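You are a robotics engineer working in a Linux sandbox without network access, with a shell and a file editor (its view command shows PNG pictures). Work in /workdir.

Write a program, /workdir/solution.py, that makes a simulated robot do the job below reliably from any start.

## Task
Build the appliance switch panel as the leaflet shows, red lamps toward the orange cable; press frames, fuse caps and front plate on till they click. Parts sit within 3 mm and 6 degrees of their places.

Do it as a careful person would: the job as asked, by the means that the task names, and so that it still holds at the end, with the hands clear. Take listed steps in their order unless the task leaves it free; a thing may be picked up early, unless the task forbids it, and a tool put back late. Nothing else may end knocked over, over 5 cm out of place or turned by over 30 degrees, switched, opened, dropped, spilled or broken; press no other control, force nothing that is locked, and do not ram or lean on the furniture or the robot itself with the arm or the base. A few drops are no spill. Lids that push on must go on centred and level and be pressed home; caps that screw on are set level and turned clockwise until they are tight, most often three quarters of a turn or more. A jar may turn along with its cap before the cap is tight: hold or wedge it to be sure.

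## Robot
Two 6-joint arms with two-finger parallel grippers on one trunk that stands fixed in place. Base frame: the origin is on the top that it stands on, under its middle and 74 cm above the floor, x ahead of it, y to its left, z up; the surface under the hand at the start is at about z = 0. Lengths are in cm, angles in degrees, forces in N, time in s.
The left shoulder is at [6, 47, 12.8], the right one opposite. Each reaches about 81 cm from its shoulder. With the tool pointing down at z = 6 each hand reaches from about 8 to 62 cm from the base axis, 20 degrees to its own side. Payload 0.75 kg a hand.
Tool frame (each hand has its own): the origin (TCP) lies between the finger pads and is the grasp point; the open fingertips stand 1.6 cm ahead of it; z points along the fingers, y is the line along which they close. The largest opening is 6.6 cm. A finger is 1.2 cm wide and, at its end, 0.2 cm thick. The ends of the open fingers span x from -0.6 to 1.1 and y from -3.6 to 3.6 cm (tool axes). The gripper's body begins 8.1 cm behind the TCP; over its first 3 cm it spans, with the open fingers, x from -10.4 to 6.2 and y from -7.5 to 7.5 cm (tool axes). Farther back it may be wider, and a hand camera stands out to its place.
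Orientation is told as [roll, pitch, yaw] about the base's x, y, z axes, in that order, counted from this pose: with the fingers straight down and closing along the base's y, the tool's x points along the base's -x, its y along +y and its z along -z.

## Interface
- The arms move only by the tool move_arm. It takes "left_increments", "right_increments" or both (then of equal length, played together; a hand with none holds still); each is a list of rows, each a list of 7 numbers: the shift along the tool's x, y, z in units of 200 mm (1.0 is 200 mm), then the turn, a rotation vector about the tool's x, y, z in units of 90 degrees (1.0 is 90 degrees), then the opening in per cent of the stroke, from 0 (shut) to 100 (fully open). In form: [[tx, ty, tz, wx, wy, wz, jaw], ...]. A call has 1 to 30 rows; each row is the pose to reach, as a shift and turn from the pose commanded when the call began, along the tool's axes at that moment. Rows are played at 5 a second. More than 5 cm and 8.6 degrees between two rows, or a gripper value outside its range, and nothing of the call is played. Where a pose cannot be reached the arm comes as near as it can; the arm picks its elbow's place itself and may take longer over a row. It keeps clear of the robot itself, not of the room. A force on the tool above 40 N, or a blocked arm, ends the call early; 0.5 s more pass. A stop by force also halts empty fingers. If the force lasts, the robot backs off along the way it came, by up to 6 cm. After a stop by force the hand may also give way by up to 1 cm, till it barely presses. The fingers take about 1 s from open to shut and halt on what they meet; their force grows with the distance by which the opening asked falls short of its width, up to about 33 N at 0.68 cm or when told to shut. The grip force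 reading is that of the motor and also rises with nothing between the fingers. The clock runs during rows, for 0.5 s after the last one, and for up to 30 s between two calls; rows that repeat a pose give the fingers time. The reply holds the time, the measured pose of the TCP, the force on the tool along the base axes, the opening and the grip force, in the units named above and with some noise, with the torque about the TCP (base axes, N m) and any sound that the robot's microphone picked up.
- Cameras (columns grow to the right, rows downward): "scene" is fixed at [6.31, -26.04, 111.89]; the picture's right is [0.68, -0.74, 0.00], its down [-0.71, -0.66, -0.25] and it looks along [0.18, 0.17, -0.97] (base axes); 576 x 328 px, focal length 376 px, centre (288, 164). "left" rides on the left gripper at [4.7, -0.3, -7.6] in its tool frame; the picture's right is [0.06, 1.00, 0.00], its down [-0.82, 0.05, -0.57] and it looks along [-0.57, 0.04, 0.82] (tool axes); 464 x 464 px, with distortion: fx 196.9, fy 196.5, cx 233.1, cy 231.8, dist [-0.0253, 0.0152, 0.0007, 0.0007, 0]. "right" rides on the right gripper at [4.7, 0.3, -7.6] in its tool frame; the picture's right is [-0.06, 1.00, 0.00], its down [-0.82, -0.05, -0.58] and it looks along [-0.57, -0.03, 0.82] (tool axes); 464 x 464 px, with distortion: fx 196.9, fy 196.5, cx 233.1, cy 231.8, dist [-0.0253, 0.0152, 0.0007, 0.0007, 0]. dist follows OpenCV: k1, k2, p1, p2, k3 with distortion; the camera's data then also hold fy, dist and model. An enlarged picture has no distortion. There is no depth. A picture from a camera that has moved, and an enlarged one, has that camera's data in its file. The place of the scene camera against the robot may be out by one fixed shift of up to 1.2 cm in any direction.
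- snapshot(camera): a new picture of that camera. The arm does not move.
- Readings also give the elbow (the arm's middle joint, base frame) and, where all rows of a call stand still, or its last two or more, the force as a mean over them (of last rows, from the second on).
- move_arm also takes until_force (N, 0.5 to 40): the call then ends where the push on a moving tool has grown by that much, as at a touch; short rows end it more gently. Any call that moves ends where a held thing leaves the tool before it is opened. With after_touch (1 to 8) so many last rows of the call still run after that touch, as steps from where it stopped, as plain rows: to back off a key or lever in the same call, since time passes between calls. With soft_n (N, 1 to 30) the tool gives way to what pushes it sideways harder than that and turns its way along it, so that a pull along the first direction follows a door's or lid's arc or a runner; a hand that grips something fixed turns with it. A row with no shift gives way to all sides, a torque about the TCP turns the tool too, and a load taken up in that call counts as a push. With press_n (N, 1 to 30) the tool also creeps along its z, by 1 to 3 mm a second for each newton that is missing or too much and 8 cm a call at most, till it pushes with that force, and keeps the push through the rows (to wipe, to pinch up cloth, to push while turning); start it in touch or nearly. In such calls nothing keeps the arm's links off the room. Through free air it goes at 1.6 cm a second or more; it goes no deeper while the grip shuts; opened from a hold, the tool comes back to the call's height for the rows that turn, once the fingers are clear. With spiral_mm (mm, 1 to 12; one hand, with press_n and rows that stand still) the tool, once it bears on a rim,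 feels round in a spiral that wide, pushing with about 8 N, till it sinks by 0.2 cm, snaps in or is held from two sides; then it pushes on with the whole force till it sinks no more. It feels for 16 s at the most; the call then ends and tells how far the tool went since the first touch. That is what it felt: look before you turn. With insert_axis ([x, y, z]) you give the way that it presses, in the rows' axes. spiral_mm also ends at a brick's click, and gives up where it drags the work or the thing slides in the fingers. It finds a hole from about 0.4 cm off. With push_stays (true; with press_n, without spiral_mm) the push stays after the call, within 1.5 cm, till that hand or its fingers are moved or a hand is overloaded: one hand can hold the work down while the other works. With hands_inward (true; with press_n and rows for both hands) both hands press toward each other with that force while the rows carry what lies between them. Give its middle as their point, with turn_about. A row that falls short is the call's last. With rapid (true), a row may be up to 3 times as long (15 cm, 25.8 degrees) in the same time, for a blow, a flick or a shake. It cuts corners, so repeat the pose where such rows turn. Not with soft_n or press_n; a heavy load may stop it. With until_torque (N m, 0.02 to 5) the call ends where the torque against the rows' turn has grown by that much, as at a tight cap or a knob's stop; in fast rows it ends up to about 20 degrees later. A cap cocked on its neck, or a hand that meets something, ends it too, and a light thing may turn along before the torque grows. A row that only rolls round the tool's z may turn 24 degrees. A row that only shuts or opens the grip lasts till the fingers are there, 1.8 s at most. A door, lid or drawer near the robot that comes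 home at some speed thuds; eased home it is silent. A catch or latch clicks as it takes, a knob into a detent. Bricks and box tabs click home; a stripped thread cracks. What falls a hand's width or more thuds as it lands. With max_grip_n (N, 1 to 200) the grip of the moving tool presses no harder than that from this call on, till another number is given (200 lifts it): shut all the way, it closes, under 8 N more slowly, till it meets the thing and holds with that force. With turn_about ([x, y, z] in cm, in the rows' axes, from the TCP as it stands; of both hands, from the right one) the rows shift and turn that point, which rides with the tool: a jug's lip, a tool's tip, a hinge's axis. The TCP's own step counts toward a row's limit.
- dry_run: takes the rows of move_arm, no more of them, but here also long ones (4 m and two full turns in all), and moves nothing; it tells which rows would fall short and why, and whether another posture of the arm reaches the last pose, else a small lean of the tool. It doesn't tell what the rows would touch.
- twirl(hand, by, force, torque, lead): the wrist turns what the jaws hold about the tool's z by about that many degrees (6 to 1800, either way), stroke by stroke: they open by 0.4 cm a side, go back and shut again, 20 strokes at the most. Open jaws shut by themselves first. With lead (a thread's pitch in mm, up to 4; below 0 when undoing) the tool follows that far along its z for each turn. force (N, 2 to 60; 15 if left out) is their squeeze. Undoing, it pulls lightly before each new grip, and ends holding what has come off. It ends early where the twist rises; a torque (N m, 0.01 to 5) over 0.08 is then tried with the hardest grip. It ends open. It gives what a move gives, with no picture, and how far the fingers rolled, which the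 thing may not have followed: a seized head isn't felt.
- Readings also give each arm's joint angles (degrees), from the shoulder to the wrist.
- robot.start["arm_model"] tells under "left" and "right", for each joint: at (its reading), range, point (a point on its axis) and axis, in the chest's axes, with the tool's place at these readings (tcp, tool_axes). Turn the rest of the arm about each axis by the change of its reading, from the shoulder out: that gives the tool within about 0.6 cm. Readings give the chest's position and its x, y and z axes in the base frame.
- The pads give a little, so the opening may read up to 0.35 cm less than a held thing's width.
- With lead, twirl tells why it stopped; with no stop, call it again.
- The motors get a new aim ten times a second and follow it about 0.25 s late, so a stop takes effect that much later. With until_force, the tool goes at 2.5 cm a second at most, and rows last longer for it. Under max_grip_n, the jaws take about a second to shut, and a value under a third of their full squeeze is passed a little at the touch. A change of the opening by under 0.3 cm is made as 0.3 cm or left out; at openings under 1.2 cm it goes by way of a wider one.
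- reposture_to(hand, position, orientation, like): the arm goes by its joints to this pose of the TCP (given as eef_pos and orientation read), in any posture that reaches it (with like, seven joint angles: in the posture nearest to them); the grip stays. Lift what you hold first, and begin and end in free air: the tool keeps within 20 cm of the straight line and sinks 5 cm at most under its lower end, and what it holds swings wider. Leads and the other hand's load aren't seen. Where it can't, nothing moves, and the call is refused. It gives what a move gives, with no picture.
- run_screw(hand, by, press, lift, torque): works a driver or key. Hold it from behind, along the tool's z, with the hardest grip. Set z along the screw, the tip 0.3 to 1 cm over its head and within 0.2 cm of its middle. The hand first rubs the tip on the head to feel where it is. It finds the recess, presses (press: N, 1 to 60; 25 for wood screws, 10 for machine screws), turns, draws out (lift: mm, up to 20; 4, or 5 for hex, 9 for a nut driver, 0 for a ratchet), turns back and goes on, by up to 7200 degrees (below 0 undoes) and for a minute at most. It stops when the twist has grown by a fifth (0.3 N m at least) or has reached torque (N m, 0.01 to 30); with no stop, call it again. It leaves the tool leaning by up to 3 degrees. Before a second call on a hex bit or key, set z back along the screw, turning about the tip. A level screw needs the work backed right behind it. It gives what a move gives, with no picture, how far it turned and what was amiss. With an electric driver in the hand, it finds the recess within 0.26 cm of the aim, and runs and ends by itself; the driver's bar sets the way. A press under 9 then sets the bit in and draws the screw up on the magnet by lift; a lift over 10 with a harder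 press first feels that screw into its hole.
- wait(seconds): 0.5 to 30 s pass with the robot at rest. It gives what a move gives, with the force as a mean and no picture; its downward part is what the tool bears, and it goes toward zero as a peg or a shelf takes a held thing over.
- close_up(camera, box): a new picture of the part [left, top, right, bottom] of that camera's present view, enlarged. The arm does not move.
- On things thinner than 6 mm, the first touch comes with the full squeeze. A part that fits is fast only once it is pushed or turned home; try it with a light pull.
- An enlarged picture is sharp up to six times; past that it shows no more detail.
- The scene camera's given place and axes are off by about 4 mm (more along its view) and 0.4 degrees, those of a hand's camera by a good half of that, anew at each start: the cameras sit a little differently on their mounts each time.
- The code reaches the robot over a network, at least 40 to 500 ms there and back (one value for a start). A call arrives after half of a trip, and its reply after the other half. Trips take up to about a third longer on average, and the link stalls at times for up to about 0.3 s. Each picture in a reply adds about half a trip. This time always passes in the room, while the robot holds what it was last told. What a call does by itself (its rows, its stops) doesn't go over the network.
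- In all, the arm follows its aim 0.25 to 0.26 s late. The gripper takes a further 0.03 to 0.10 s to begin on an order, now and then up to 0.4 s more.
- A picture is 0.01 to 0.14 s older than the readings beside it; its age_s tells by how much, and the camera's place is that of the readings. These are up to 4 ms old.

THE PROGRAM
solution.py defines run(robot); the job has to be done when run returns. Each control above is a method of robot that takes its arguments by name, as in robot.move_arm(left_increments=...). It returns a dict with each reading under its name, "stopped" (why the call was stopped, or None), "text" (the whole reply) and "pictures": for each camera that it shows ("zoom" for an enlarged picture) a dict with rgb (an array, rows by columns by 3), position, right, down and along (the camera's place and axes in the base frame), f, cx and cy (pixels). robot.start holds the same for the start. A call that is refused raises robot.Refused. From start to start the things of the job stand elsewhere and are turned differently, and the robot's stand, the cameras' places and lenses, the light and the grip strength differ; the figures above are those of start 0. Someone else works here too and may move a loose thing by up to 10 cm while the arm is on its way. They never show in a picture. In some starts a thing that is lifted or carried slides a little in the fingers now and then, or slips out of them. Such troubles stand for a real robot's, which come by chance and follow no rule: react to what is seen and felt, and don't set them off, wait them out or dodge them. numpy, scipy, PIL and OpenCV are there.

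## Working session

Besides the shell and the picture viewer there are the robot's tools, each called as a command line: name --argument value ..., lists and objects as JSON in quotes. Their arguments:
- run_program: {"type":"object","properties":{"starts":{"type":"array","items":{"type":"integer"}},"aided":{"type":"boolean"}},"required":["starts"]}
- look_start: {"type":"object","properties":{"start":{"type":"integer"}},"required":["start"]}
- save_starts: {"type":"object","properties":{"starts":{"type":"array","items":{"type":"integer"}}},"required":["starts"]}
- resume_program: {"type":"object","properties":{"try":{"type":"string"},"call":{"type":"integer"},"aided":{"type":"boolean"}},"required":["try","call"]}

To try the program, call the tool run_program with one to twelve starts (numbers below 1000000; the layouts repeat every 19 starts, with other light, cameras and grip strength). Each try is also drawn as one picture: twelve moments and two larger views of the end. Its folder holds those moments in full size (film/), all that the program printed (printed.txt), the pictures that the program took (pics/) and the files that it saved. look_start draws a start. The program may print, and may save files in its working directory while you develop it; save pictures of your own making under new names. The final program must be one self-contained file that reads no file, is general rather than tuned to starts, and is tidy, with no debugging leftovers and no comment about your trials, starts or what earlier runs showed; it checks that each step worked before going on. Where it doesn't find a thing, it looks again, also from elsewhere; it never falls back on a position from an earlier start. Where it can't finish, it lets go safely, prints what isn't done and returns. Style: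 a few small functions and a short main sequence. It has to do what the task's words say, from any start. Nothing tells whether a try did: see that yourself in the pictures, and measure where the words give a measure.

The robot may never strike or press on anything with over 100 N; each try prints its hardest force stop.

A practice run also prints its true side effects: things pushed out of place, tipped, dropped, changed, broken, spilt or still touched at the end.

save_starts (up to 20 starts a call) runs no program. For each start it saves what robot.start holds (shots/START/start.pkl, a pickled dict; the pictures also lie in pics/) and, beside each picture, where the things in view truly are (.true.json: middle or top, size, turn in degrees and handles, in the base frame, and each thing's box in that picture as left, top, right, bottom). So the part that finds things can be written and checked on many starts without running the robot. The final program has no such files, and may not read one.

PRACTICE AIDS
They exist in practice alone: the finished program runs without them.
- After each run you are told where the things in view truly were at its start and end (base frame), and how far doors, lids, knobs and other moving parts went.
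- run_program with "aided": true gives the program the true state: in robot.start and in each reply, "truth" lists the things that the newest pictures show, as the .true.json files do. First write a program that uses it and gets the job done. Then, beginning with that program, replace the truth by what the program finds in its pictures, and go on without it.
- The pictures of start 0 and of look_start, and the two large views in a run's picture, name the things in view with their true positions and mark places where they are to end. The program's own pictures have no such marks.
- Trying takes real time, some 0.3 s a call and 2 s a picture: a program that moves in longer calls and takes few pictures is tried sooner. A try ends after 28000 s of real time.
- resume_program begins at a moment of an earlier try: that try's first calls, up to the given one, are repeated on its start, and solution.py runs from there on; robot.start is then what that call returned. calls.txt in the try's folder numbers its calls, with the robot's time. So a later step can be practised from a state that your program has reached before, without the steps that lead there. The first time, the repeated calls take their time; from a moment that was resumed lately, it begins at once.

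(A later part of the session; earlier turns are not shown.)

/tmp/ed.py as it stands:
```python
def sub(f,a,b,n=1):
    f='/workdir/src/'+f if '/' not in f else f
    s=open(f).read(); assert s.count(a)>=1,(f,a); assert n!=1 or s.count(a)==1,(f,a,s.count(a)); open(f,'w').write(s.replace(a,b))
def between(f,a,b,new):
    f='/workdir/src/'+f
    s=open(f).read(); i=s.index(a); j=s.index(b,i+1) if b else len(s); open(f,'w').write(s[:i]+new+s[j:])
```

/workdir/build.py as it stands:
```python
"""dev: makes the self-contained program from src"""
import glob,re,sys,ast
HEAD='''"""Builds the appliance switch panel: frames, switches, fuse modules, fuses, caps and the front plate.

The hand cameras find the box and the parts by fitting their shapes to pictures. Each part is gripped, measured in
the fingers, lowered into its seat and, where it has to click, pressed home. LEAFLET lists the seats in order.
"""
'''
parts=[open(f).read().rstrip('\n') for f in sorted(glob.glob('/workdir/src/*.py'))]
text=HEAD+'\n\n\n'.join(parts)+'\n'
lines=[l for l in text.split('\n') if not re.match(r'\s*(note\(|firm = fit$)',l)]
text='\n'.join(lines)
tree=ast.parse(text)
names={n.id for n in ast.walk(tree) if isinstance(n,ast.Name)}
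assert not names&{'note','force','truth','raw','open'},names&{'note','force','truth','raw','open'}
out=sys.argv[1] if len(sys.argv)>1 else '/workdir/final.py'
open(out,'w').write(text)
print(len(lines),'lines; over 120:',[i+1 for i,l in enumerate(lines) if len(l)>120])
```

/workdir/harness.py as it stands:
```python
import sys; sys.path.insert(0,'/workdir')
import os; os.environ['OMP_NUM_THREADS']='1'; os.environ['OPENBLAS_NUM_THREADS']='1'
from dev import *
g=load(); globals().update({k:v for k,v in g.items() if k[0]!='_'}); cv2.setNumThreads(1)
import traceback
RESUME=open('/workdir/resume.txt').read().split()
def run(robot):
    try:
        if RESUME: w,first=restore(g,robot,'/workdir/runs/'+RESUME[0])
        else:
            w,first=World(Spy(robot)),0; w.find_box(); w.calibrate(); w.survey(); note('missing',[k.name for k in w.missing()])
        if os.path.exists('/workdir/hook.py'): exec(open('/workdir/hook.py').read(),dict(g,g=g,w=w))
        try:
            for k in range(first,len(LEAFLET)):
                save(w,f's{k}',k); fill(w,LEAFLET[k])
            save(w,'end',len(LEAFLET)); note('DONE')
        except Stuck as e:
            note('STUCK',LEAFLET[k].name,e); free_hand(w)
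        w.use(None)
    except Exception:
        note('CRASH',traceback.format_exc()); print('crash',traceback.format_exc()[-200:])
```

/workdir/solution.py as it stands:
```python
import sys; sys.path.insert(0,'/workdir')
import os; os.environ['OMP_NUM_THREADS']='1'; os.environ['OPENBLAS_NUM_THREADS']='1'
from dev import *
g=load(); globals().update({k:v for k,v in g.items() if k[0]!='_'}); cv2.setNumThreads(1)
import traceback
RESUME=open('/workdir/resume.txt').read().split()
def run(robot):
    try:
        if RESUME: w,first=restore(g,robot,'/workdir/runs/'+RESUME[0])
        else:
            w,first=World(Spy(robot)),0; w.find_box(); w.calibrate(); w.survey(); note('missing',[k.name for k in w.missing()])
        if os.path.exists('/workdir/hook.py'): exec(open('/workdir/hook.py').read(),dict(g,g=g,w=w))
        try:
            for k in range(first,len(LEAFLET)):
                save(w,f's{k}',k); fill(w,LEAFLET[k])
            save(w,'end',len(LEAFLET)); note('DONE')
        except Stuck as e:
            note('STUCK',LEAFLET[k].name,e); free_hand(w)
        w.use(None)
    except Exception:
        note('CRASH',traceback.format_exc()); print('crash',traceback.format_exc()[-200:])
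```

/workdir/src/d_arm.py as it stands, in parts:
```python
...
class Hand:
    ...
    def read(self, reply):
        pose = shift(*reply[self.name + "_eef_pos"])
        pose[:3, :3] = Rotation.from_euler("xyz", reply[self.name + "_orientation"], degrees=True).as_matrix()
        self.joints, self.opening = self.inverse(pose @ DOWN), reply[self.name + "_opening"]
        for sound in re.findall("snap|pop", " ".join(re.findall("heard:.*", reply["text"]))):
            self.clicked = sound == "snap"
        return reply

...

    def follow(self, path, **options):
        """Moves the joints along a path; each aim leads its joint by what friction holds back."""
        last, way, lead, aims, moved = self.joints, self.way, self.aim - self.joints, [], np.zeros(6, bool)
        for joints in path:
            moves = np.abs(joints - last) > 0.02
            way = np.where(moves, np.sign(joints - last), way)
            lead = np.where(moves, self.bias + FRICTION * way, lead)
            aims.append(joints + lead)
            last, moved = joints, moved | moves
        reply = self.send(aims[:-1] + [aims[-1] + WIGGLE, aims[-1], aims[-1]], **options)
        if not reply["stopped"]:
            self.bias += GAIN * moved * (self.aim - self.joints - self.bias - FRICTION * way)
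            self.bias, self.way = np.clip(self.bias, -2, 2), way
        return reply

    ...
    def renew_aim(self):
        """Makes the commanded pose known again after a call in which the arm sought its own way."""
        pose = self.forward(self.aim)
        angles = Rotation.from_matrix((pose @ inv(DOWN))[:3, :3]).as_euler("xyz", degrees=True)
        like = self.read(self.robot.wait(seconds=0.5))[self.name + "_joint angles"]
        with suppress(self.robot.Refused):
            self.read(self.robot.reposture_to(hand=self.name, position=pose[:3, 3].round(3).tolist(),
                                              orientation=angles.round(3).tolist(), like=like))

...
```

```bash
cd /workdir && python3 - <<'E'
exec(open('/tmp/ed.py').read())
sub('d_arm.py','def follow(self, path, **options):','def follow(self, path):')
sub('d_arm.py','aims[-1], aims[-1]], **options)','aims[-1], aims[-1]])')
E
for r in runs/02[6-9]_* runs/03[0-3]_*; do [ -f $r/log.txt ] && awk -v r=${r#runs/} '/^PLAN/{p=$2" "$3} /slipped/{printf "%s: %s slipped\n", r, p} /^(DONE|STUCK|CRASH)/{e=$1} END{if(e!="DONE") print r, "END", e, p}' $r/log.txt; done; ls -d runs/02[6-9]_* runs/03[0-3]_* | wc -l; ls runs/033_start48; grep -il "slip\|drop" runs/029_*/printed.txt
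```

```text
026_start0 END  plate at
026_start10 END STUCK plate at
026_start12 END  plate at
026_start13: frame at slipped
026_start13: yellow switch slipped
026_start13 END  plate at
026_start15 END STUCK plate at
026_start18 END  plate at
026_start2 END STUCK cap at
026_start3 END  plate at
026_start4 END  plate at
026_start5 END  plate at
026_start7 END  plate at
026_start9 END  plate at
027_start19 END STUCK brown fuse
028_start33 END  
028_start35 END  
028_start36 END  
028_start37 END  
030_start48 END STUCK yellow switch
030_start51: plate at slipped
030_start51 END STUCK plate at
031_start48 END STUCK yellow switch
032_start58 END STUCK black switch
66
all.txt
calls.txt
end.pkl
film
film.png
log.txt
notes
pics
printed.txt
raw.txt
s0.pkl
s1.pkl
s10.pkl
s11.pkl
s12.pkl
s13.pkl
s14.pkl
s15.pkl
s16.pkl
s17.pkl
s18.pkl
s2.pkl
s3.pkl
s4.pkl
s5.pkl
s6.pkl
s7.pkl
s8.pkl
s9.pkl
solution.py
```

```bash
cd /workdir && python3 build.py && cp final.py solution.py && python3 -c "
import ast,sys
src=open('solution.py').read()
compile(src,'s','exec')
import solution
print('ok')
" && python3 -m pyflakes solution.py 2>&1 | head
```

```text
1451 lines; over 120: []
ok
python3.13: No module named pyflakes
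```

run_program --starts '[68,69,70,71,72,73,74,75,76,77,78,79]'

```text
start 68: the program ran to its end; ended at 1030 s after 739 calls; force stops 0; side effects: none; picture: runs/034_start68/film.png
truly, at the start (base frame, cm): fridge switch module middle [15.7, 0.4, 1.9], turned -18.0 degrees; fuse module middle [34.3, -24.0, 3.3], turned -86.0 degrees; cartridge fuse middle [23.0, -25.1, 2.5], turned -90.0 degrees; hood switch module middle [26.5, 9.1, 3.1], turned -130.0 degrees; fuse module middle [43.7, -31.4, 3.3], turned -117.0 degrees; cartridge fuse middle [23.0, -32.3, 2.5], turned -90.0 degrees; washer switch module middle [16.1, 11.9, 1.9], turned 166.0 degrees; fuse module middle [30.5, -49.9, 3.3], turned 69.0 degrees; cartridge fuse middle [23.0, -28.7, 2.5], turned -90.0 degrees; hob switch module middle [17.6, 27.2, 2.4], turned 84.0 degrees; fuse module middle [34.1, -43.0, 3.3], turned -95.0 degrees; cartridge fuse middle [23.0, -35.9, 2.5], turned -90.0 degrees; grid frame middle [45.5, 12.0, 2.3], turned -90.0 degrees; grid frame middle [36.7, 12.0, 2.3], turned -90.0 degrees; fuse cap middle [27.7, -24.0, 2.1], turned -90.0 degrees; fuse cap middle [27.7, -29.2, 2.1], turned -90.0 degrees
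truly, at the end (base frame, cm): fridge switch module middle [36.7, -5.5, 6.9], turned -90.0 degrees; fuse module middle [30.7, -5.5, 7.1], turned -90.0 degrees; hood switch module middle [36.6, -8.0, 6.9], turned -90.0 degrees; fuse module middle [30.6, -8.0, 7.1], turned -90.0 degrees; washer switch module middle [36.6, -10.6, 6.9], turned -90.0 degrees; fuse module middle [30.7, -13.0, 7.1], turned 90.0 degrees; hob switch module middle [36.6, -13.1, 6.9], turned -90.0 degrees; fuse module middle [30.7, -10.5, 7.1], turned 90.0 degrees; grid frame middle [30.6, -9.2, 6.9], turned -90.0 degrees; grid frame middle [36.6, -9.3, 6.9], turned -90.0 degrees; fuse cap middle [30.7, -5.5, 9.6], turned 14.0 degrees; fuse cap middle [30.6, -8.0, 9.6], turned 125.0 degrees; fuse cap middle [30.7, -10.5, 9.6], turned -113.0 degrees; fuse cap middle [30.7, -13.0, 9.6], turned 43.0 degrees; front plate middle [33.6, -9.3, 7.2], turned 90.0 degrees; switch box middle [34.6, -9.3, 4.3], turned -90.0 degrees
The panel is built.

start 69: the program ran to its end; ended at 1386 s after 774 calls; force stops 0; side effects: none; picture: runs/034_start69/film.png
truly, at the start (base frame, cm): fridge switch module middle [22.8, 40.1, 3.1], turned -1.0 degrees; fuse module middle [32.5, -14.2, 3.3], turned 32.0 degrees; cartridge fuse middle [23.0, -15.1, 2.5], turned -90.0 degrees; hood switch module middle [28.0, 40.0, 3.1], turned 11.0 degrees; fuse module middle [33.9, -19.6, 3.3], turned -89.0 degrees; cartridge fuse middle [23.0, -22.3, 2.5], turned -90.0 degrees; washer switch module middle [16.0, 17.0, 2.3], turned -96.0 degrees; fuse module middle [30.3, -38.1, 3.3], turned 21.0 degrees; cartridge fuse middle [23.0, -18.7, 2.5], turned -90.0 degrees; hob switch module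 middle [17.2, 30.4, 2.4], turned -73.0 degrees; fuse module middle [33.8, -24.3, 3.3], turned -69.0 degrees; cartridge fuse middle [23.0, -25.9, 2.5], turned -90.0 degrees; grid frame middle [45.5, 22.0, 2.3], turned -90.0 degrees; grid frame middle [36.7, 22.0, 2.3], turned -90.0 degrees; fuse cap middle [27.7, -14.0, 2.1], turned -90.0 degrees; fuse cap middle [27.7, -19.2, 2.1], turned -90.0 degrees
truly, at the end (base frame, cm): fridge switch module middle [36.6, 5.0, 6.9], turned -90.0 degrees; fuse module middle [30.5, 4.9, 7.1], turned -90.0 degrees; hood switch module middle [36.5, 2.5, 6.9], turned -90.0 degrees; fuse module middle [30.5, 2.4, 7.1], turned 90.0 degrees; washer switch module middle [36.5, -0.1, 6.9], turned -90.0 degrees; fuse module middle [30.5, -2.7, 7.1], turned 90.0 degrees; hob switch module middle [36.6, -2.6, 6.9], turned -90.0 degrees; fuse module middle [30.5, -0.2, 7.1], turned 90.0 degrees; grid frame middle [30.6, 1.2, 6.9], turned -90.0 degrees; grid frame middle [36.6, 1.2, 6.9], turned 90.0 degrees; fuse cap middle [30.5, 4.9, 9.6], turned 169.0 degrees; fuse cap middle [30.5, 2.4, 9.6], turned 46.0 degrees; fuse cap middle [30.5, -0.2, 9.6], turned 101.0 degrees; fuse cap middle [30.5, -2.7, 9.6], turned 46.0 degrees; front plate middle [33.6, 1.2, 7.2], turned -90.0 degrees
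The panel is built.

start 70: the program ran to its end; ended at 1092 s after 768 calls; force stops 0; side effects: none; picture: runs/034_start70/film.png
truly, at the start (base frame, cm): fridge switch module middle [20.0, 32.7, 3.1], turned -72.0 degrees; fuse module middle [34.3, -14.0, 3.3], turned -86.0 degrees; cartridge fuse middle [23.0, -15.1, 2.5], turned -90.0 degrees; hood switch module middle [23.7, 24.7, 3.1], turned -94.0 degrees; fuse module middle [33.9, -19.6, 3.3], turned -89.0 degrees; cartridge fuse middle [23.0, -22.3, 2.5], turned -90.0 degrees; washer switch module middle [13.1, -3.6, 1.9], turned -15.0 degrees; fuse module middle [34.3, -25.2, 3.3], turned -92.0 degrees; cartridge fuse middle [23.0, -18.7, 2.5], turned -90.0 degrees; hob switch module middle [16.8, 17.9, 2.3], turned -100.0 degrees; fuse module middle [31.8, -34.5, 3.3], turned -160.0 degrees; cartridge fuse middle [23.0, -25.9, 2.5], turned -90.0 degrees; grid frame middle [45.5, 22.0, 2.3], turned -90.0 degrees; grid frame middle [36.7, 22.0, 2.3], turned -90.0 degrees; fuse cap middle [27.7, -14.0, 2.1], turned -90.0 degrees; fuse cap middle [27.7, -19.2, 2.1], turned -90.0 degrees
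truly, at the end (base frame, cm): fridge switch module middle [36.5, 4.8, 6.9], turned -90.0 degrees; fuse module middle [30.5, 4.7, 7.1], turned 90.0 degrees; hood switch module middle [36.5, 2.2, 6.9], turned -90.0 degrees; fuse module middle [30.5, 2.2, 7.1], turned 90.0 degrees; washer switch module middle [36.5, -0.3, 6.9], turned -90.0 degrees; fuse module middle [30.5, -0.3, 7.1], turned 90.0 degrees; hob switch module middle [36.5, -2.8, 6.9], turned -90.0 degrees; fuse module middle [30.5, -2.8, 7.1], turned -90.0 degrees; grid frame middle [30.5, 1.0, 6.9], turned -90.0 degrees; grid frame middle [36.5, 1.0, 6.9], turned 90.0 degrees; fuse cap middle [30.5, 4.7, 9.6], turned 163.0 degrees; fuse cap middle [30.5, 2.2, 9.6], turned 27.0 degrees; fuse cap middle [30.5, -0.3, 9.6], turned 52.0 degrees; fuse cap middle [30.5, -2.8, 9.6], turned 62.0 degrees; front plate middle [33.5, 1.0, 7.2], turned 90.0 degrees
The panel is built.

start 71: the program ran to its end; ended at 1070 s after 763 calls; force stops 0; side effects: none; picture: runs/034_start71/film.png
truly, at the start (base frame, cm): fridge switch module middle [16.0, 22.9, 1.9], turned 111.0 degrees; fuse module middle [34.3, -14.0, 3.3], turned -86.0 degrees; cartridge fuse middle [23.0, -15.1, 2.5], turned -90.0 degrees; hood switch module middle [23.2, 33.0, 3.1], turned -159.0 degrees; fuse module middle [33.9, -19.6, 3.3], turned -89.0 degrees; cartridge fuse middle [23.0, -22.3, 2.5], turned -90.0 degrees; washer switch module middle [28.3, 24.5, 3.1], turned 154.0 degrees; fuse module middle [34.3, -25.2, 3.3], turned -92.0 degrees; cartridge fuse middle [23.0, -18.7, 2.5], turned -90.0 degrees; hob switch module middle [16.2, 7.8, 1.9], turned 101.0 degrees; fuse module middle [49.0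, -22.1, 3.3], turned -82.0 degrees; cartridge fuse middle [23.0, -25.9, 2.5], turned -90.0 degrees; grid frame middle [45.5, 22.0, 2.3], turned -90.0 degrees; grid frame middle [36.7, 22.0, 2.3], turned -90.0 degrees; fuse cap middle [26.2, -12.2, 2.1], turned 2.0 degrees; fuse cap middle [27.7, -19.2, 2.1], turned -90.0 degrees
truly, at the end (base frame, cm): fridge switch module middle [36.6, 4.8, 6.9], turned -90.0 degrees; fuse module middle [30.5, 4.8, 7.1], turned 90.0 degrees; hood switch module middle [36.6, 2.3, 6.9], turned -90.0 degrees; fuse module middle [30.5, 2.2, 7.1], turned 90.0 degrees; washer switch module middle [36.5, -0.3, 6.9], turned -90.0 degrees; fuse module middle [30.5, -0.3, 7.1], turned -90.0 degrees; hob switch module middle [36.6, -2.8, 6.9], turned -90.0 degrees; fuse module middle [30.6, -2.9, 7.1], turned 90.0 degrees; grid frame middle [30.6, 1.0, 6.9], turned -90.0 degrees; grid frame middle [36.6, 1.0, 6.9], turned 90.0 degrees; fuse cap middle [30.5, 4.8, 9.6], turned -102.0 degrees; fuse cap middle [30.5, 2.2, 9.6], turned 52.0 degrees; fuse cap middle [30.5, -0.3, 9.6], turned 36.0 degrees; fuse cap middle [30.6, -2.9, 9.6], turned 52.0 degrees; front plate middle [33.6, 1.0, 7.2], turned 90.0 degrees
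The panel is built.

start 72: the program ran to its end; ended at 1117 s after 776 calls; force stops 0; side effects: none; picture: runs/034_start72/film.png
truly, at the start (base frame, cm): fridge switch module middle [16.7, 3.8, 1.9], turned 12.0 degrees; fuse module middle [30.5, -31.3, 3.3], turned 37.0 degrees; cartridge fuse middle [23.0, -10.1, 2.5], turned -90.0 degrees; hood switch module middle [26.4, 22.2, 3.1], turned 88.0 degrees; fuse module middle [35.2, -11.8, 3.3], turned 88.0 degrees; cartridge fuse middle [23.0, -17.3, 2.5], turned -90.0 degrees; washer switch module middle [15.8, 31.5, 1.9], turned -116.0 degrees; fuse module middle [34.3, -20.2, 3.3], turned -92.0 degrees; cartridge fuse middle [23.0, -13.7, 2.5], turned -90.0 degrees; hob switch module middle [16.4, 22.6, 1.9], turned 157.0 degrees; fuse module middle [33.9, -25.8, 3.3], turned -95.0 degrees; cartridge fuse middle [23.0, -20.9, 2.5], turned -90.0 degrees; grid frame middle [45.5, 27.0, 2.3], turned -90.0 degrees; grid frame middle [36.7, 27.0, 2.3], turned -90.0 degrees; fuse cap middle [27.7, -9.0, 2.1], turned -90.0 degrees; fuse cap middle [27.7, -14.2, 2.1], turned -90.0 degrees
truly, at the end (base frame, cm): fridge switch module middle [36.5, 10.2, 6.9], turned -90.0 degrees; fuse module middle [30.5, 2.5, 7.1], turned -90.0 degrees; cartridge fuse middle [30.5, 10.2, 8.8], turned -127.0 degrees; hood switch module middle [36.5, 7.7, 6.9], turned -90.0 degrees; fuse module middle [30.5, 10.2, 7.1], turned 90.0 degrees; washer switch module middle [36.5, 5.1, 6.9], turned -90.0 degrees; fuse module middle [30.5, 7.6, 7.1], turned 90.0 degrees; hob switch module middle [36.5, 2.5, 6.9], turned -90.0 degrees; fuse module middle [30.4, 5.0, 7.1], turned 90.0 degrees;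 grid frame middle [30.5, 6.3, 6.9], turned -90.0 degrees; grid frame middle [36.5, 6.3, 6.9], turned -90.0 degrees; fuse cap middle [30.5, 10.2, 9.6], turned -132.0 degrees; fuse cap middle [30.5, 7.6, 9.6], turned -58.0 degrees; fuse cap middle [30.4, 5.0, 9.6], turned 15.0 degrees; fuse cap middle [30.5, 2.5, 9.6], turned 30.0 degrees; front plate middle [33.5, 6.3, 7.2], turned -90.0 degrees
The panel is built.

start 73: the program ran to its end; ended at 1053 s after 755 calls; force stops 0; side effects: none; picture: runs/034_start73/film.png
truly, at the start (base frame, cm): fridge switch module middle [15.4, -6.9, 1.2], turned 29.0 degrees; fuse module middle [45.8, -21.8, 3.3], turned 80.0 degrees; hood switch module middle [16.9, 34.3, 1.9], turned 78.0 degrees; fuse module middle [39.8, -21.4, 3.3], turned 0.0 degrees; washer switch module middle [15.7, 9.9, 1.2], turned -35.0 degrees; fuse module middle [34.8, -28.5, 3.3], turned -2.0 degrees; hob switch module middle [17.7, 26.9, 2.4], turned -90.0 degrees; fuse module middle [31.1, -37.5, 3.3], turned -158.0 degrees; grid frame middle [45.5, 22.0, 2.3], turned -90.0 degrees; grid frame middle [36.7, 22.0, 2.3], turned -90.0 degrees; fuse cap middle [27.7, -14.0, 2.1], turned -90.0 degrees; fuse cap middle [27.7, -19.2, 2.1], turned -90.0 degrees; fuse cap middle [27.7, -24.4, 2.1], turned -90.0 degrees; fuse cap middle [28.4, -28.0, 2.1], turned 42.0 degrees; front plate middle [45.5, -32.5, 3.9], turned -90.0 degrees; switch box middle [34.5, 1.0, 4.3], turned -90.0 degrees
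truly, at the end (base frame, cm): fridge switch module middle [36.5, 4.9, 6.9], turned -90.0 degrees; fuse module middle [30.5, 2.4, 7.1], turned 89.0 degrees; hood switch module middle [36.5, 2.4, 6.9], turned -90.0 degrees; fuse module middle [30.5, 4.9, 7.1], turned -90.0 degrees; washer switch module middle [36.5, -0.1, 6.9], turned -91.0 degrees; fuse module middle [30.5, -0.2, 7.1], turned 90.0 degrees; hob switch module middle [36.4, -2.7, 6.9], turned -90.0 degrees; fuse module middle [30.5, -2.7, 7.1], turned -90.0 degrees; grid frame middle [30.5, 1.1, 6.9], turned -90.0 degrees; grid frame middle [36.5, 1.1, 6.9], turned 89.0 degrees; fuse cap middle [30.5, 4.9, 9.6], turned 166.0 degrees; fuse cap middle [30.5, 2.4, 9.6], turned 164.0 degrees; fuse cap middle [30.5, -0.2, 9.6], turned -2.0 degrees; fuse cap middle [30.5, -2.7, 9.6], turned -163.0 degrees; front plate middle [33.5, 1.1, 7.2], turned 90.0 degrees
The panel is built.

start 74: the program ran to its end; ended at 1010 s after 700 calls; force stops 0; side effects: none; picture: runs/034_start74/film.png
truly, at the start (base frame, cm): fridge switch module middle [16.3, 11.7, 1.9], turned -144.0 degrees; fuse module middle [34.3, -24.0, 3.3], turned -86.0 degrees; cartridge fuse middle [23.0, -25.1, 2.5], turned -90.0 degrees; hood switch module middle [26.7, 28.0, 3.1], turned -35.0 degrees; fuse module middle [35.1, -33.8, 3.3], turned 11.0 degrees; cartridge fuse middle [23.0, -32.3, 2.5], turned -90.0 degrees; washer switch module middle [29.7, 14.0, 3.1], turned 11.0 degrees; fuse module middle [33.5, -48.7, 3.3], turned -87.0 degrees; cartridge fuse middle [23.0, -28.7, 2.5], turned -90.0 degrees; hob switch module middle [15.9, -2.8, 1.2], turned -55.0 degrees; fuse module middle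 [32.6, -42.3, 3.3], turned 44.0 degrees; cartridge fuse middle [23.0, -35.9, 2.5], turned -90.0 degrees; grid frame middle [45.5, 12.0, 2.3], turned -90.0 degrees; grid frame middle [36.7, 12.0, 2.3], turned -90.0 degrees; fuse cap middle [27.7, -24.0, 2.1], turned -90.0 degrees; fuse cap middle [27.7, -29.2, 2.1], turned -90.0 degrees
truly, at the end (base frame, cm): fridge switch module middle [36.6, -5.5, 6.9], turned -90.0 degrees; fuse module middle [30.6, -5.6, 7.1], turned -90.0 degrees; hood switch module middle [36.6, -8.1, 6.9], turned -90.0 degrees; fuse module middle [30.6, -8.2, 7.1], turned 90.0 degrees; washer switch module middle [36.6, -10.7, 6.9], turned -90.0 degrees; fuse module middle [30.6, -13.3, 7.1], turned -90.0 degrees; hob switch module middle [36.6, -13.2, 6.9], turned -90.0 degrees; fuse module middle [30.6, -10.8, 7.1], turned 90.0 degrees; grid frame middle [30.6, -9.4, 6.9], turned -90.0 degrees; grid frame middle [36.6, -9.4, 6.9], turned -90.0 degrees; fuse cap middle [30.6, -5.6, 9.6], turned 92.0 degrees; fuse cap middle [30.6, -8.2, 9.6], turned -148.0 degrees; fuse cap middle [30.6, -10.7, 9.7], turned -90.0 degrees; fuse cap middle [30.6, -13.3, 9.6], turned 8.0 degrees; front plate middle [33.6, -9.4, 7.2], turned 90.0 degrees; switch box middle [34.6, -9.4, 4.3], turned -90.0 degrees
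The panel is built.

start 75: the program ran to its end; ended at 1030 s after 728 calls; force stops 0; side effects: none; picture: runs/034_start75/film.png
truly, at the start (base frame, cm): fridge switch module middle [15.0, -0.3, 1.9], turned -164.0 degrees; fuse module middle [36.4, -24.6, 3.3], turned -118.0 degrees; hood switch module middle [30.0, 30.0, 3.1], turned -11.0 degrees; fuse module middle [33.9, -29.6, 3.3], turned -89.0 degrees; washer switch module middle [21.7, 6.8, 3.1], turned 74.0 degrees; fuse module middle [34.3, -35.2, 3.3], turned -92.0 degrees; hob switch module middle [14.6, 25.7, 1.2], turned 17.0 degrees; fuse module middle [31.4, -44.7, 3.3], turned -31.0 degrees; grid frame middle [45.5, 12.0, 2.3], turned -90.0 degrees; grid frame middle [36.7, 12.0, 2.3], turned -90.0 degrees; fuse cap middle [27.7, -24.0, 2.1], turned -90.0 degrees; fuse cap middle [27.7, -29.2, 2.1], turned -90.0 degrees; fuse cap middle [27.7, -34.4, 2.1], turned -90.0 degrees; fuse cap middle [27.7, -39.6, 2.1], turned -90.0 degrees; front plate middle [45.5, -42.5, 3.9], turned -90.0 degrees; switch box middle [34.5, -9.0, 4.3], turned -90.0 degrees
truly, at the end (base frame, cm): fridge switch module middle [36.4, -5.1, 6.9], turned -90.0 degrees; fuse module middle [30.4, -5.2, 7.1], turned -90.0 degrees; hood switch module middle [36.4, -7.7, 6.9], turned -90.0 degrees; fuse module middle [30.4, -7.7, 7.1], turned -90.0 degrees; washer switch module middle [36.5, -10.2, 6.9], turned -90.0 degrees; fuse module middle [30.4, -10.3, 7.1], turned -90.0 degrees; hob switch module middle [36.5, -12.8, 6.9], turned -89.0 degrees; fuse module middle [30.5, -12.8, 7.1], turned 90.0 degrees; grid frame middle [30.5, -9.0, 6.9], turned -90.0 degrees; grid frame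 middle [36.5, -9.0, 6.9], turned -90.0 degrees; fuse cap middle [30.4, -5.2, 9.6], turned 31.0 degrees; fuse cap middle [30.4, -7.7, 9.6], turned 77.0 degrees; fuse cap middle [30.4, -10.3, 9.6], turned 39.0 degrees; fuse cap middle [30.5, -12.8, 9.6], turned 14.0 degrees; front plate middle [33.5, -9.0, 7.2], turned 91.0 degrees; switch box middle [34.5, -9.0, 4.3], turned -90.0 degrees
The panel is built.

start 76: the program ran to its end; ended at 1298 s after 748 calls; force stops 0; side effects: none; picture: runs/034_start76/film.png
truly, at the start (base frame, cm): fridge switch module middle [24.0, 22.5, 3.1], turned -33.0 degrees; fuse module middle [34.3, -24.0, 3.3], turned -86.0 degrees; cartridge fuse middle [23.0, -25.1, 2.5], turned -90.0 degrees; hood switch module middle [28.0, 5.9, 3.1], turned -122.0 degrees; fuse module middle [31.2, -49.8, 3.3], turned -121.0 degrees; washer switch module middle [14.9, -5.2, 1.9], turned 76.0 degrees; fuse module middle [34.5, -29.1, 3.3], turned -72.0 degrees; cartridge fuse middle [23.0, -28.7, 2.5], turned -90.0 degrees; hob switch module middle [21.6, 33.1, 3.1], turned 55.0 degrees; fuse module middle [47.5, -32.2, 3.3], turned 89.0 degrees; cartridge fuse middle [23.0, -35.9, 2.5], turned -90.0 degrees; grid frame middle [45.5, 12.0, 2.3], turned -90.0 degrees; grid frame middle [36.7, 12.0, 2.3], turned -90.0 degrees; fuse cap middle [27.7, -24.0, 2.1], turned -90.0 degrees; fuse cap middle [27.7, -29.2, 2.1], turned -90.0 degrees; fuse cap middle [27.7, -34.4, 2.1], turned -90.0 degrees
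truly, at the end (base frame, cm): fridge switch module middle [36.5, -5.2, 6.9], turned -90.0 degrees; fuse module middle [30.5, -5.2, 7.1], turned -90.0 degrees; cartridge fuse middle [30.5, -5.3, 8.8], turned 110.0 degrees; hood switch module middle [36.5, -7.7, 6.9], turned -89.0 degrees; fuse module middle [30.5, -12.8, 7.1], turned -89.0 degrees; washer switch module middle [36.5, -10.3, 6.9], turned -90.0 degrees; fuse module middle [30.4, -7.8, 7.1], turned -90.0 degrees; hob switch module middle [36.5, -12.8, 6.9], turned -89.0 degrees; fuse module middle [30.5, -10.3, 7.1], turned 91.0 degrees; grid frame middle [30.5, -9.0, 6.9], turned -90.0 degrees; grid frame middle [36.5, -9.0, 6.9], turned -90.0 degrees; fuse cap middle [30.5, -5.2, 9.6], turned 75.0 degrees; fuse cap middle [30.4, -7.8, 9.6], turned 120.0 degrees; fuse cap middle [30.5, -10.3, 9.6], turned 146.0 degrees; fuse cap middle [30.5, -12.8, 9.6], turned -178.0 degrees; front plate middle [33.5, -9.0, 7.2], turned 91.0 degrees
The panel is built.

start 77: the program ran to its end; ended at 1029 s after 703 calls; force stops 0; side effects: none; picture: runs/034_start77/film.png
truly, at the start (base frame, cm): fridge switch module middle [14.1, -5.8, 1.9], turned 131.0 degrees; fuse module middle [34.3, -14.0, 3.3], turned -86.0 degrees; hood switch module middle [24.8, 28.1, 3.1], turned -105.0 degrees; fuse module middle [33.6, -25.5, 3.3], turned -49.0 degrees; washer switch module middle [22.9, 17.2, 3.1], turned -27.0 degrees; fuse module middle [44.0, -22.5, 3.3], turned 93.0 degrees; hob switch module middle [29.4, 41.9, 3.1], turned 30.0 degrees; fuse module middle [33.5, -36.6, 3.3], turned -65.0 degrees; grid frame middle [45.5, 22.0, 2.3], turned -90.0 degrees; grid frame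 middle [36.7, 22.0, 2.3], turned -90.0 degrees; fuse cap middle [27.7, -14.0, 2.1], turned -90.0 degrees; fuse cap middle [27.7, -19.2, 2.1], turned -90.0 degrees; fuse cap middle [27.7, -24.4, 2.1], turned -90.0 degrees; fuse cap middle [27.7, -29.6, 2.1], turned -90.0 degrees; front plate middle [45.5, -32.5, 3.9], turned -90.0 degrees; switch box middle [34.5, 1.0, 4.3], turned -90.0 degrees
truly, at the end (base frame, cm): fridge switch module middle [36.6, 4.8, 6.9], turned -90.0 degrees; fuse module middle [30.5, 4.8, 7.1], turned 90.0 degrees; hood switch module middle [36.6, 2.3, 6.9], turned -90.0 degrees; fuse module middle [30.6, -0.2, 7.1], turned -90.0 degrees; washer switch module middle [36.6, -0.3, 6.9], turned -90.0 degrees; fuse module middle [30.5, 2.3, 7.1], turned 90.0 degrees; hob switch module middle [36.5, -2.8, 6.9], turned -90.0 degrees; fuse module middle [30.5, -2.8, 7.1], turned -90.0 degrees; grid frame middle [30.6, 1.1, 6.9], turned -90.0 degrees; grid frame middle [36.6, 1.0, 6.9], turned 89.0 degrees; fuse cap middle [30.5, 4.8, 9.6], turned 168.0 degrees; fuse cap middle [30.5, 2.3, 9.6], turned 165.0 degrees; front plate middle [33.6, 1.1, 7.2], turned 89.0 degrees
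The panel is built.

start 78: the program ran to its end; ended at 486 s after 304 calls; force stops 0; side effects: none; picture: runs/034_start78/film.png
truly, at the start (base frame, cm): fridge switch module middle [16.4, 15.3, 1.9], turned 75.0 degrees; fuse module middle [37.1, -22.0, 3.3], turned 102.0 degrees; cartridge fuse middle [23.0, -15.1, 2.5], turned -90.0 degrees; hood switch module middle [14.8, 33.7, 1.2], turned -147.0 degrees; fuse module middle [45.9, -21.7, 3.3], turned 72.0 degrees; cartridge fuse middle [23.0, -22.3, 2.5], turned -90.0 degrees; fuse module middle [30.6, -39.3, 3.3], turned 77.0 degrees; cartridge fuse middle [23.0, -18.7, 2.5], turned -90.0 degrees; hob switch module middle [27.5, 22.8, 3.1], turned -77.0 degrees; fuse module middle [34.7, -32.3, 3.3], turned -171.0 degrees; cartridge fuse middle [23.0, -25.9, 2.5], turned -90.0 degrees; grid frame middle [45.5, 22.0, 2.3], turned -90.0 degrees; grid frame middle [36.7, 22.0, 2.3], turned -90.0 degrees; fuse cap middle [27.7, -14.0, 2.1], turned -90.0 degrees; fuse cap middle [27.7, -19.2, 2.1], turned -90.0 degrees; fuse cap middle [27.7, -24.4, 2.1], turned -90.0 degrees
truly, at the end (base frame, cm): fridge switch module middle [36.6, 4.8, 6.9], turned -90.0 degrees; fuse module middle [37.1, -22.0, 3.3], turned 102.0 degrees; cartridge fuse middle [23.0, -15.1, 2.5], turned -90.0 degrees; hood switch module middle [14.8, 33.7, 1.2], turned -147.0 degrees; fuse module middle [45.9, -21.7, 3.3], turned 72.0 degrees; cartridge fuse middle [23.0, -22.3, 2.5], turned -90.0 degrees; washer switch module middle [26.9, 36.7, 3.1], turned -77.0 degrees; fuse module middle [30.6, -39.3, 3.3], turned 77.0 degrees; cartridge fuse middle [23.0, -18.7, 2.5], turned -90.0 degrees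; hob switch module middle [27.5, 22.8, 3.1], turned -77.0 degrees; fuse module middle [34.7, -32.3, 3.3], turned -171.0 degrees; cartridge fuse middle [23.0, -25.9, 2.5], turned -90.0 degrees; grid frame middle [30.5, 1.0, 6.9], turned -90.0 degrees; grid frame middle [36.5, 1.0, 6.9], turned 90.0 degrees; fuse cap middle [27.7, -14.0, 2.1], turned -90.0 degrees; fuse cap middle [27.7, -19.2, 2.1], turned -90.0 degrees
Stopped because it failed too often. Not done: green switch at x 3, y 1.27 in the box; black switch at x 3, y -1.27 in the box; yellow switch at x 3, y -3.81 in the box; fuse module at x -3, y 3.81 in the box; fuse module at x -3, y 1.27 in the box; fuse module at x -3, y -1.27 in the box; fuse module at x -3, y -3.81 in the box; brown fuse at x -3, y 3.81 in the box; red fuse at x -3, y 1.27 in the box; brown fuse at x -3, y -1.27 in the box; red fuse at x -3, y -3.81 in the box; cap at x -3, y 3.81 in the box; cap at x -3, y 1.27 in the box; cap at x -3, y -1.27 in the box; cap at x -3, y -3.81 in the box; plate at x 0, y 0 in the box

start 79: the program ran to its end; ended at 1072 s after 776 calls; force stops 0; side effects: none; picture: runs/034_start79/film.png
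truly, at the start (base frame, cm): fridge switch module middle [20.2, 12.9, 3.1], turned 158.0 degrees; fuse module middle [34.3, -14.0, 3.3], turned -86.0 degrees; cartridge fuse middle [23.0, -15.1, 2.5], turned -90.0 degrees; hood switch module middle [20.5, 28.4, 3.1], turned 91.0 degrees; fuse module middle [36.2, -19.6, 3.3], turned -113.0 degrees; washer switch module middle [13.7, 6.0, 1.9], turned -71.0 degrees; fuse module middle [31.1, -40.3, 3.3], turned 50.0 degrees; cartridge fuse middle [23.0, -18.7, 2.5], turned -90.0 degrees; hob switch module middle [24.7, 19.0, 3.1], turned 82.0 degrees; fuse module middle [32.3, -30.2, 3.3], turned 15.0 degrees; grid frame middle [45.5, 22.0, 2.3], turned -90.0 degrees; grid frame middle [36.7, 22.0, 2.3], turned -90.0 degrees; fuse cap middle [27.7, -14.0, 2.1], turned -90.0 degrees; fuse cap middle [27.7, -19.2, 2.1], turned -90.0 degrees; fuse cap middle [27.7, -24.4, 2.1], turned -90.0 degrees; fuse cap middle [27.7, -29.6, 2.1], turned -90.0 degrees
truly, at the end (base frame, cm): fridge switch module middle [36.4, 5.0, 6.9], turned -89.0 degrees; fuse module middle [30.4, 4.9, 7.1], turned -89.0 degrees; cartridge fuse middle [30.4, 4.9, 8.8], turned 19.0 degrees; hood switch module middle [36.4, 2.4, 6.9], turned -89.0 degrees; fuse module middle [30.4, 2.3, 7.1], turned 90.0 degrees; washer switch module middle [36.5, -0.1, 6.9], turned -89.0 degrees; fuse module middle [30.5, -2.7, 7.1], turned 91.0 degrees; cartridge fuse middle [30.4, -0.3, 8.8], turned 41.0 degrees; hob switch module middle [36.5, -2.6, 6.9], turned -89.0 degrees; fuse module middle [30.4, -0.2, 7.1], turned 90.0 degrees; grid frame middle [30.4, 1.1, 6.9], turned -89.0 degrees; grid frame middle [36.4, 1.2, 6.9], turned 91.0 degrees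; fuse cap middle [30.4, 4.9, 9.6], turned 165.0 degrees; fuse cap middle [30.4, 2.3, 9.6], turned 13.0 degrees; fuse cap middle [30.4, -0.2, 9.6], turned 46.0 degrees; fuse cap middle [30.5, -2.7, 9.6], turned 49.0 degrees
The panel is built.
```

```bash
cd /workdir && cp final.py old/final_034.py; ls runs/034_start74; head -c 1500 runs/034_start74/calls.txt; echo; grep -n -i "snap\|pop\|heard" runs/034_start74/calls.txt | cut -c1-200 | head -30; cat runs/034_start74/printed.txt | head
```

```text
calls.txt
film
film.png
pics
printed.txt
solution.py
1 2.4 s move_arm
2 6.2 s move_arm
3 6.3 s close_up
4 10.7 s move_arm
5 14.5 s move_arm
6 14.6 s close_up
7 19.3 s move_arm
8 19.4 s close_up
9 23.4 s move_arm
10 23.5 s close_up
11 27.6 s move_arm
12 27.7 s close_up
13 32.6 s move_arm
14 32.7 s close_up
15 33.0 s close_up
16 37.7 s move_arm
17 41.5 s move_arm
18 41.6 s close_up
19 46.7 s move_arm
20 46.8 s close_up
21 51.9 s move_arm
22 51.9 s close_up
23 56.7 s move_arm
24 56.8 s close_up
25 62.0 s move_arm
26 62.2 s close_up
27 62.5 s close_up
28 67.7 s move_arm
29 70.3 s move_arm
30 70.4 s close_up
31 73.0 s close_up
32 73.6 s close_up
33 73.8 s close_up
34 74.1 s close_up
35 74.3 s close_up
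36 74.5 s close_up
37 77.4 s move_arm
38 77.5 s close_up
39 78.2 s close_up
40 79.5 s close_up
41 79.9 s close_up
42 82.9 s move_arm
43 83.0 s close_up
44 83.7 s close_up
45 84.3 s close_up
46 85.0 s close_up
47 86.2 s close_up
48 87.1 s close_up
49 89.8 s move_arm
50 89.9 s close_up
51 90.7 s close_up
52 91.5 s close_up
53 95.6 s move_arm
54 98.2 s move_arm
55 98.3 s close_up
56 98.9 s close_up
57 100.2 s close_up
58 100.8 s close_up
59 101.4 s close_up
60 102.0 s close_up
61 102.3 s close_up
62 102.5 s close_up
63 102.8 s close_up
64 103.3 s close_up
65 103.5 s close_up
66 106.3 s move_arm
67 106.4 s close_up
68 106.8 s close_up
69 107.4 s close_up
70 107.6 s close_up
71 107.9 s close_up
72 108.2 s close_up
73 110.9 s move_arm
74 111.0 s close_up
75 111.2 s close_up
76 115.4 s move_arm
77 119.8 s move_arm
78 119.9 s close_up
79 122.0
The panel is built.
```

View /workdir/runs/034_start74/film.png

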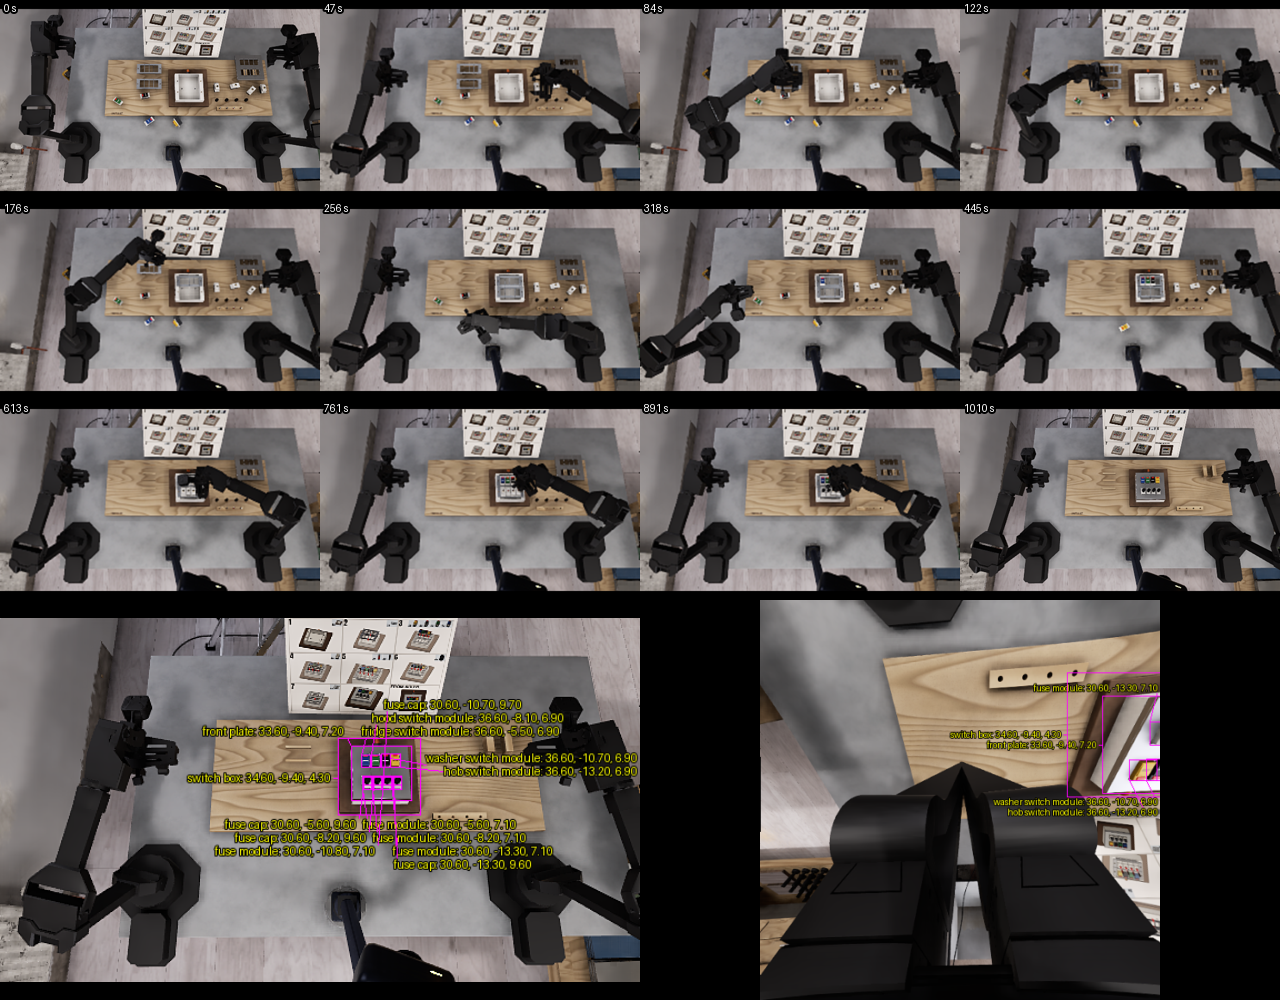

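View /workdir/runs/034_start78/film.png

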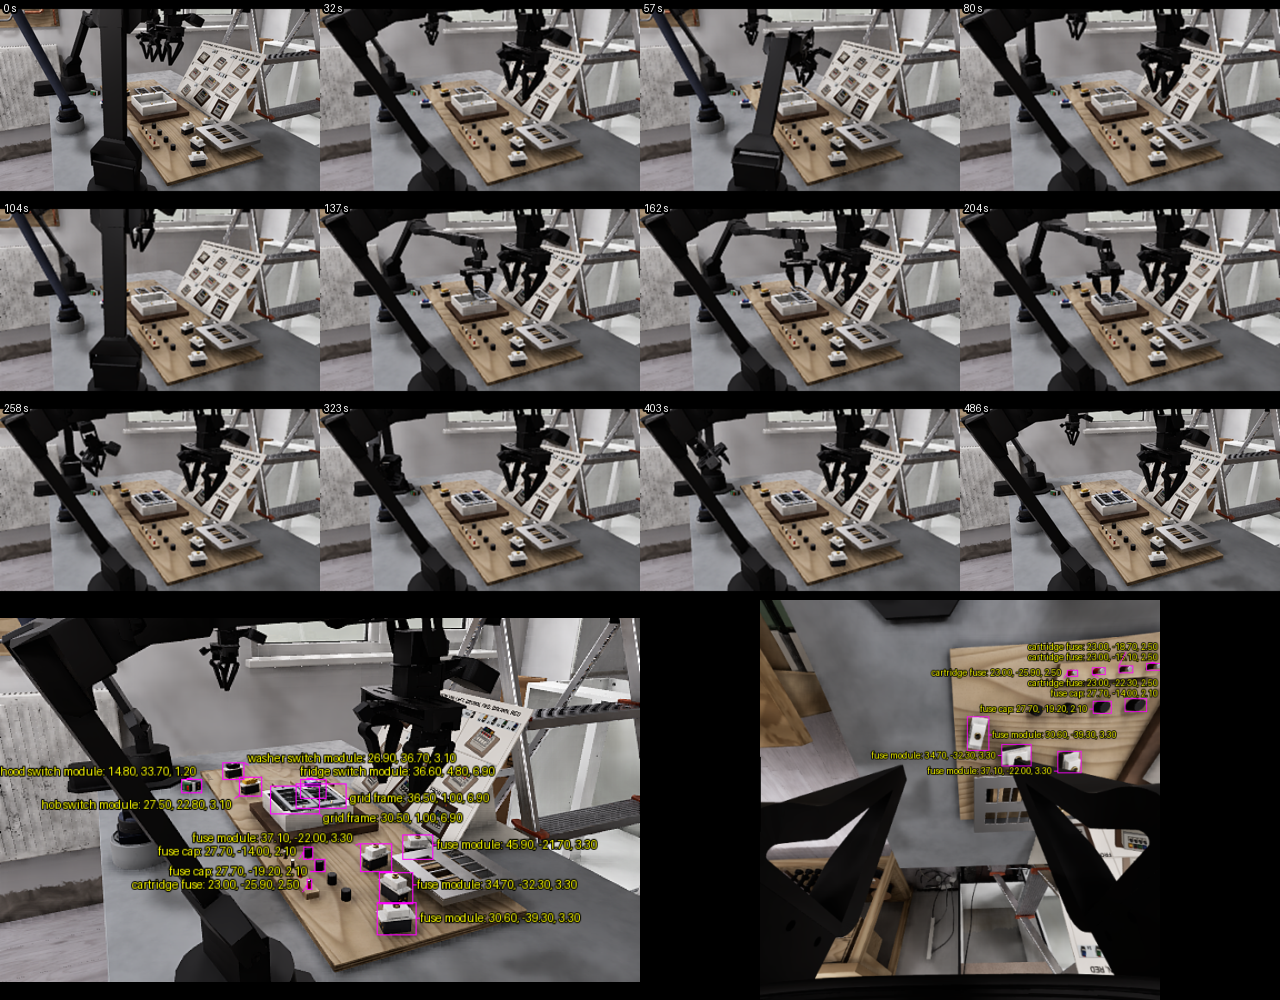

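```bash
cd /workdir && cp harness.py solution.py && cat resume.txt; ls hook.py; awk '{print $1,$2,$4}' runs/034_start74/calls.txt | sed -n '560,700p' | tr '\n' ';' | sed 's/move_arm/m/g; s/close_up/Z/g; s/reposture_to/RP/g'
```

```text
560 828.6 m;561 828.7 Z;562 833.3 m;563 833.4 Z;564 835.0 m;565 835.1 Z;566 836.5 m;567 838.5 m;568 838.6 Z;569 840.0 m;570 840.1 Z;571 843.9 m;572 843.9 Z;573 844.2 Z;574 846.3 m;575 847.5 m;576 848.7 m;577 849.9 m;578 851.1 m;579 851.2 Z;580 853.9 m;581 855.3 m;582 856.4 wait;583 857.2 RP;584 857.3 Z;585 858.2 Z;586 860.4 m;587 861.8 m;588 863.0 m;589 864.2 m;590 865.2 m;591 866.2 m;592 867.2 m;593 868.0 m;594 869.4 m;595 869.6 Z;596 874.5 m;597 874.5 Z;598 876.1 m;599 876.2 Z;600 877.6 m;601 878.8 m;602 880.2 m;603 881.4 m;604 883.4 m;605 883.5 Z;606 885.0 m;607 885.1 Z;608 889.0 m;609 889.0 Z;610 889.5 Z;611 891.4 m;612 892.6 m;613 893.8 m;614 895.0 m;615 896.2 m;616 896.3 Z;617 899.5 m;618 900.9 m;619 902.0 wait;620 902.7 RP;621 902.9 Z;622 909.6 m;623 909.6 Z;624 911.2 m;625 912.4 m;626 912.5 Z;627 913.9 m;628 915.1 m;629 916.3 m;630 917.5 m;631 918.7 m;632 920.6 m;633 920.7 Z;634 922.2 m;635 922.3 Z;636 927.4 m;637 927.5 Z;638 927.7 Z;639 929.7 m;640 930.9 m;641 932.1 m;642 932.2 Z;643 934.9 m;644 936.3 m;645 937.4 wait;646 938.2 RP;647 938.4 Z;648 939.1 Z;649 941.2 m;650 942.6 m;651 943.9 m;652 945.1 m;653 946.1 m;654 947.1 m;655 947.9 m;656 949.3 m;657 949.4 Z;658 954.5 m;659 954.6 Z;660 956.6 m;661 956.7 Z;662 958.5 m;663 960.5 m;664 960.5 Z;665 962.1 m;666 962.2 Z;667 967.4 m;668 970.8 m;669 970.9 Z;670 971.2 Z;671 972.1 Z;672 974.6 m;673 975.9 m;674 975.9 Z;675 976.3 Z;676 977.3 Z;677 980.0 m;678 981.1 m;679 982.4 m;680 983.9 m;681 985.3 m;682 986.4 wait;683 987.2 RP;684 987.3 Z;685 988.2 Z;686 989.4 Z;687 991.7 m;688 993.0 m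;689 994.2 m;690 995.4 m;691 996.4 m;692 997.4 m;693 998.4 m;694 999.4 m;695 1000.4 m;696 1001.2 m;697 1002.6 m;698 1002.7 Z;699 1008.6 m;700 1010.0 m;ls: cannot access 'hook.py': No such file or directory
```

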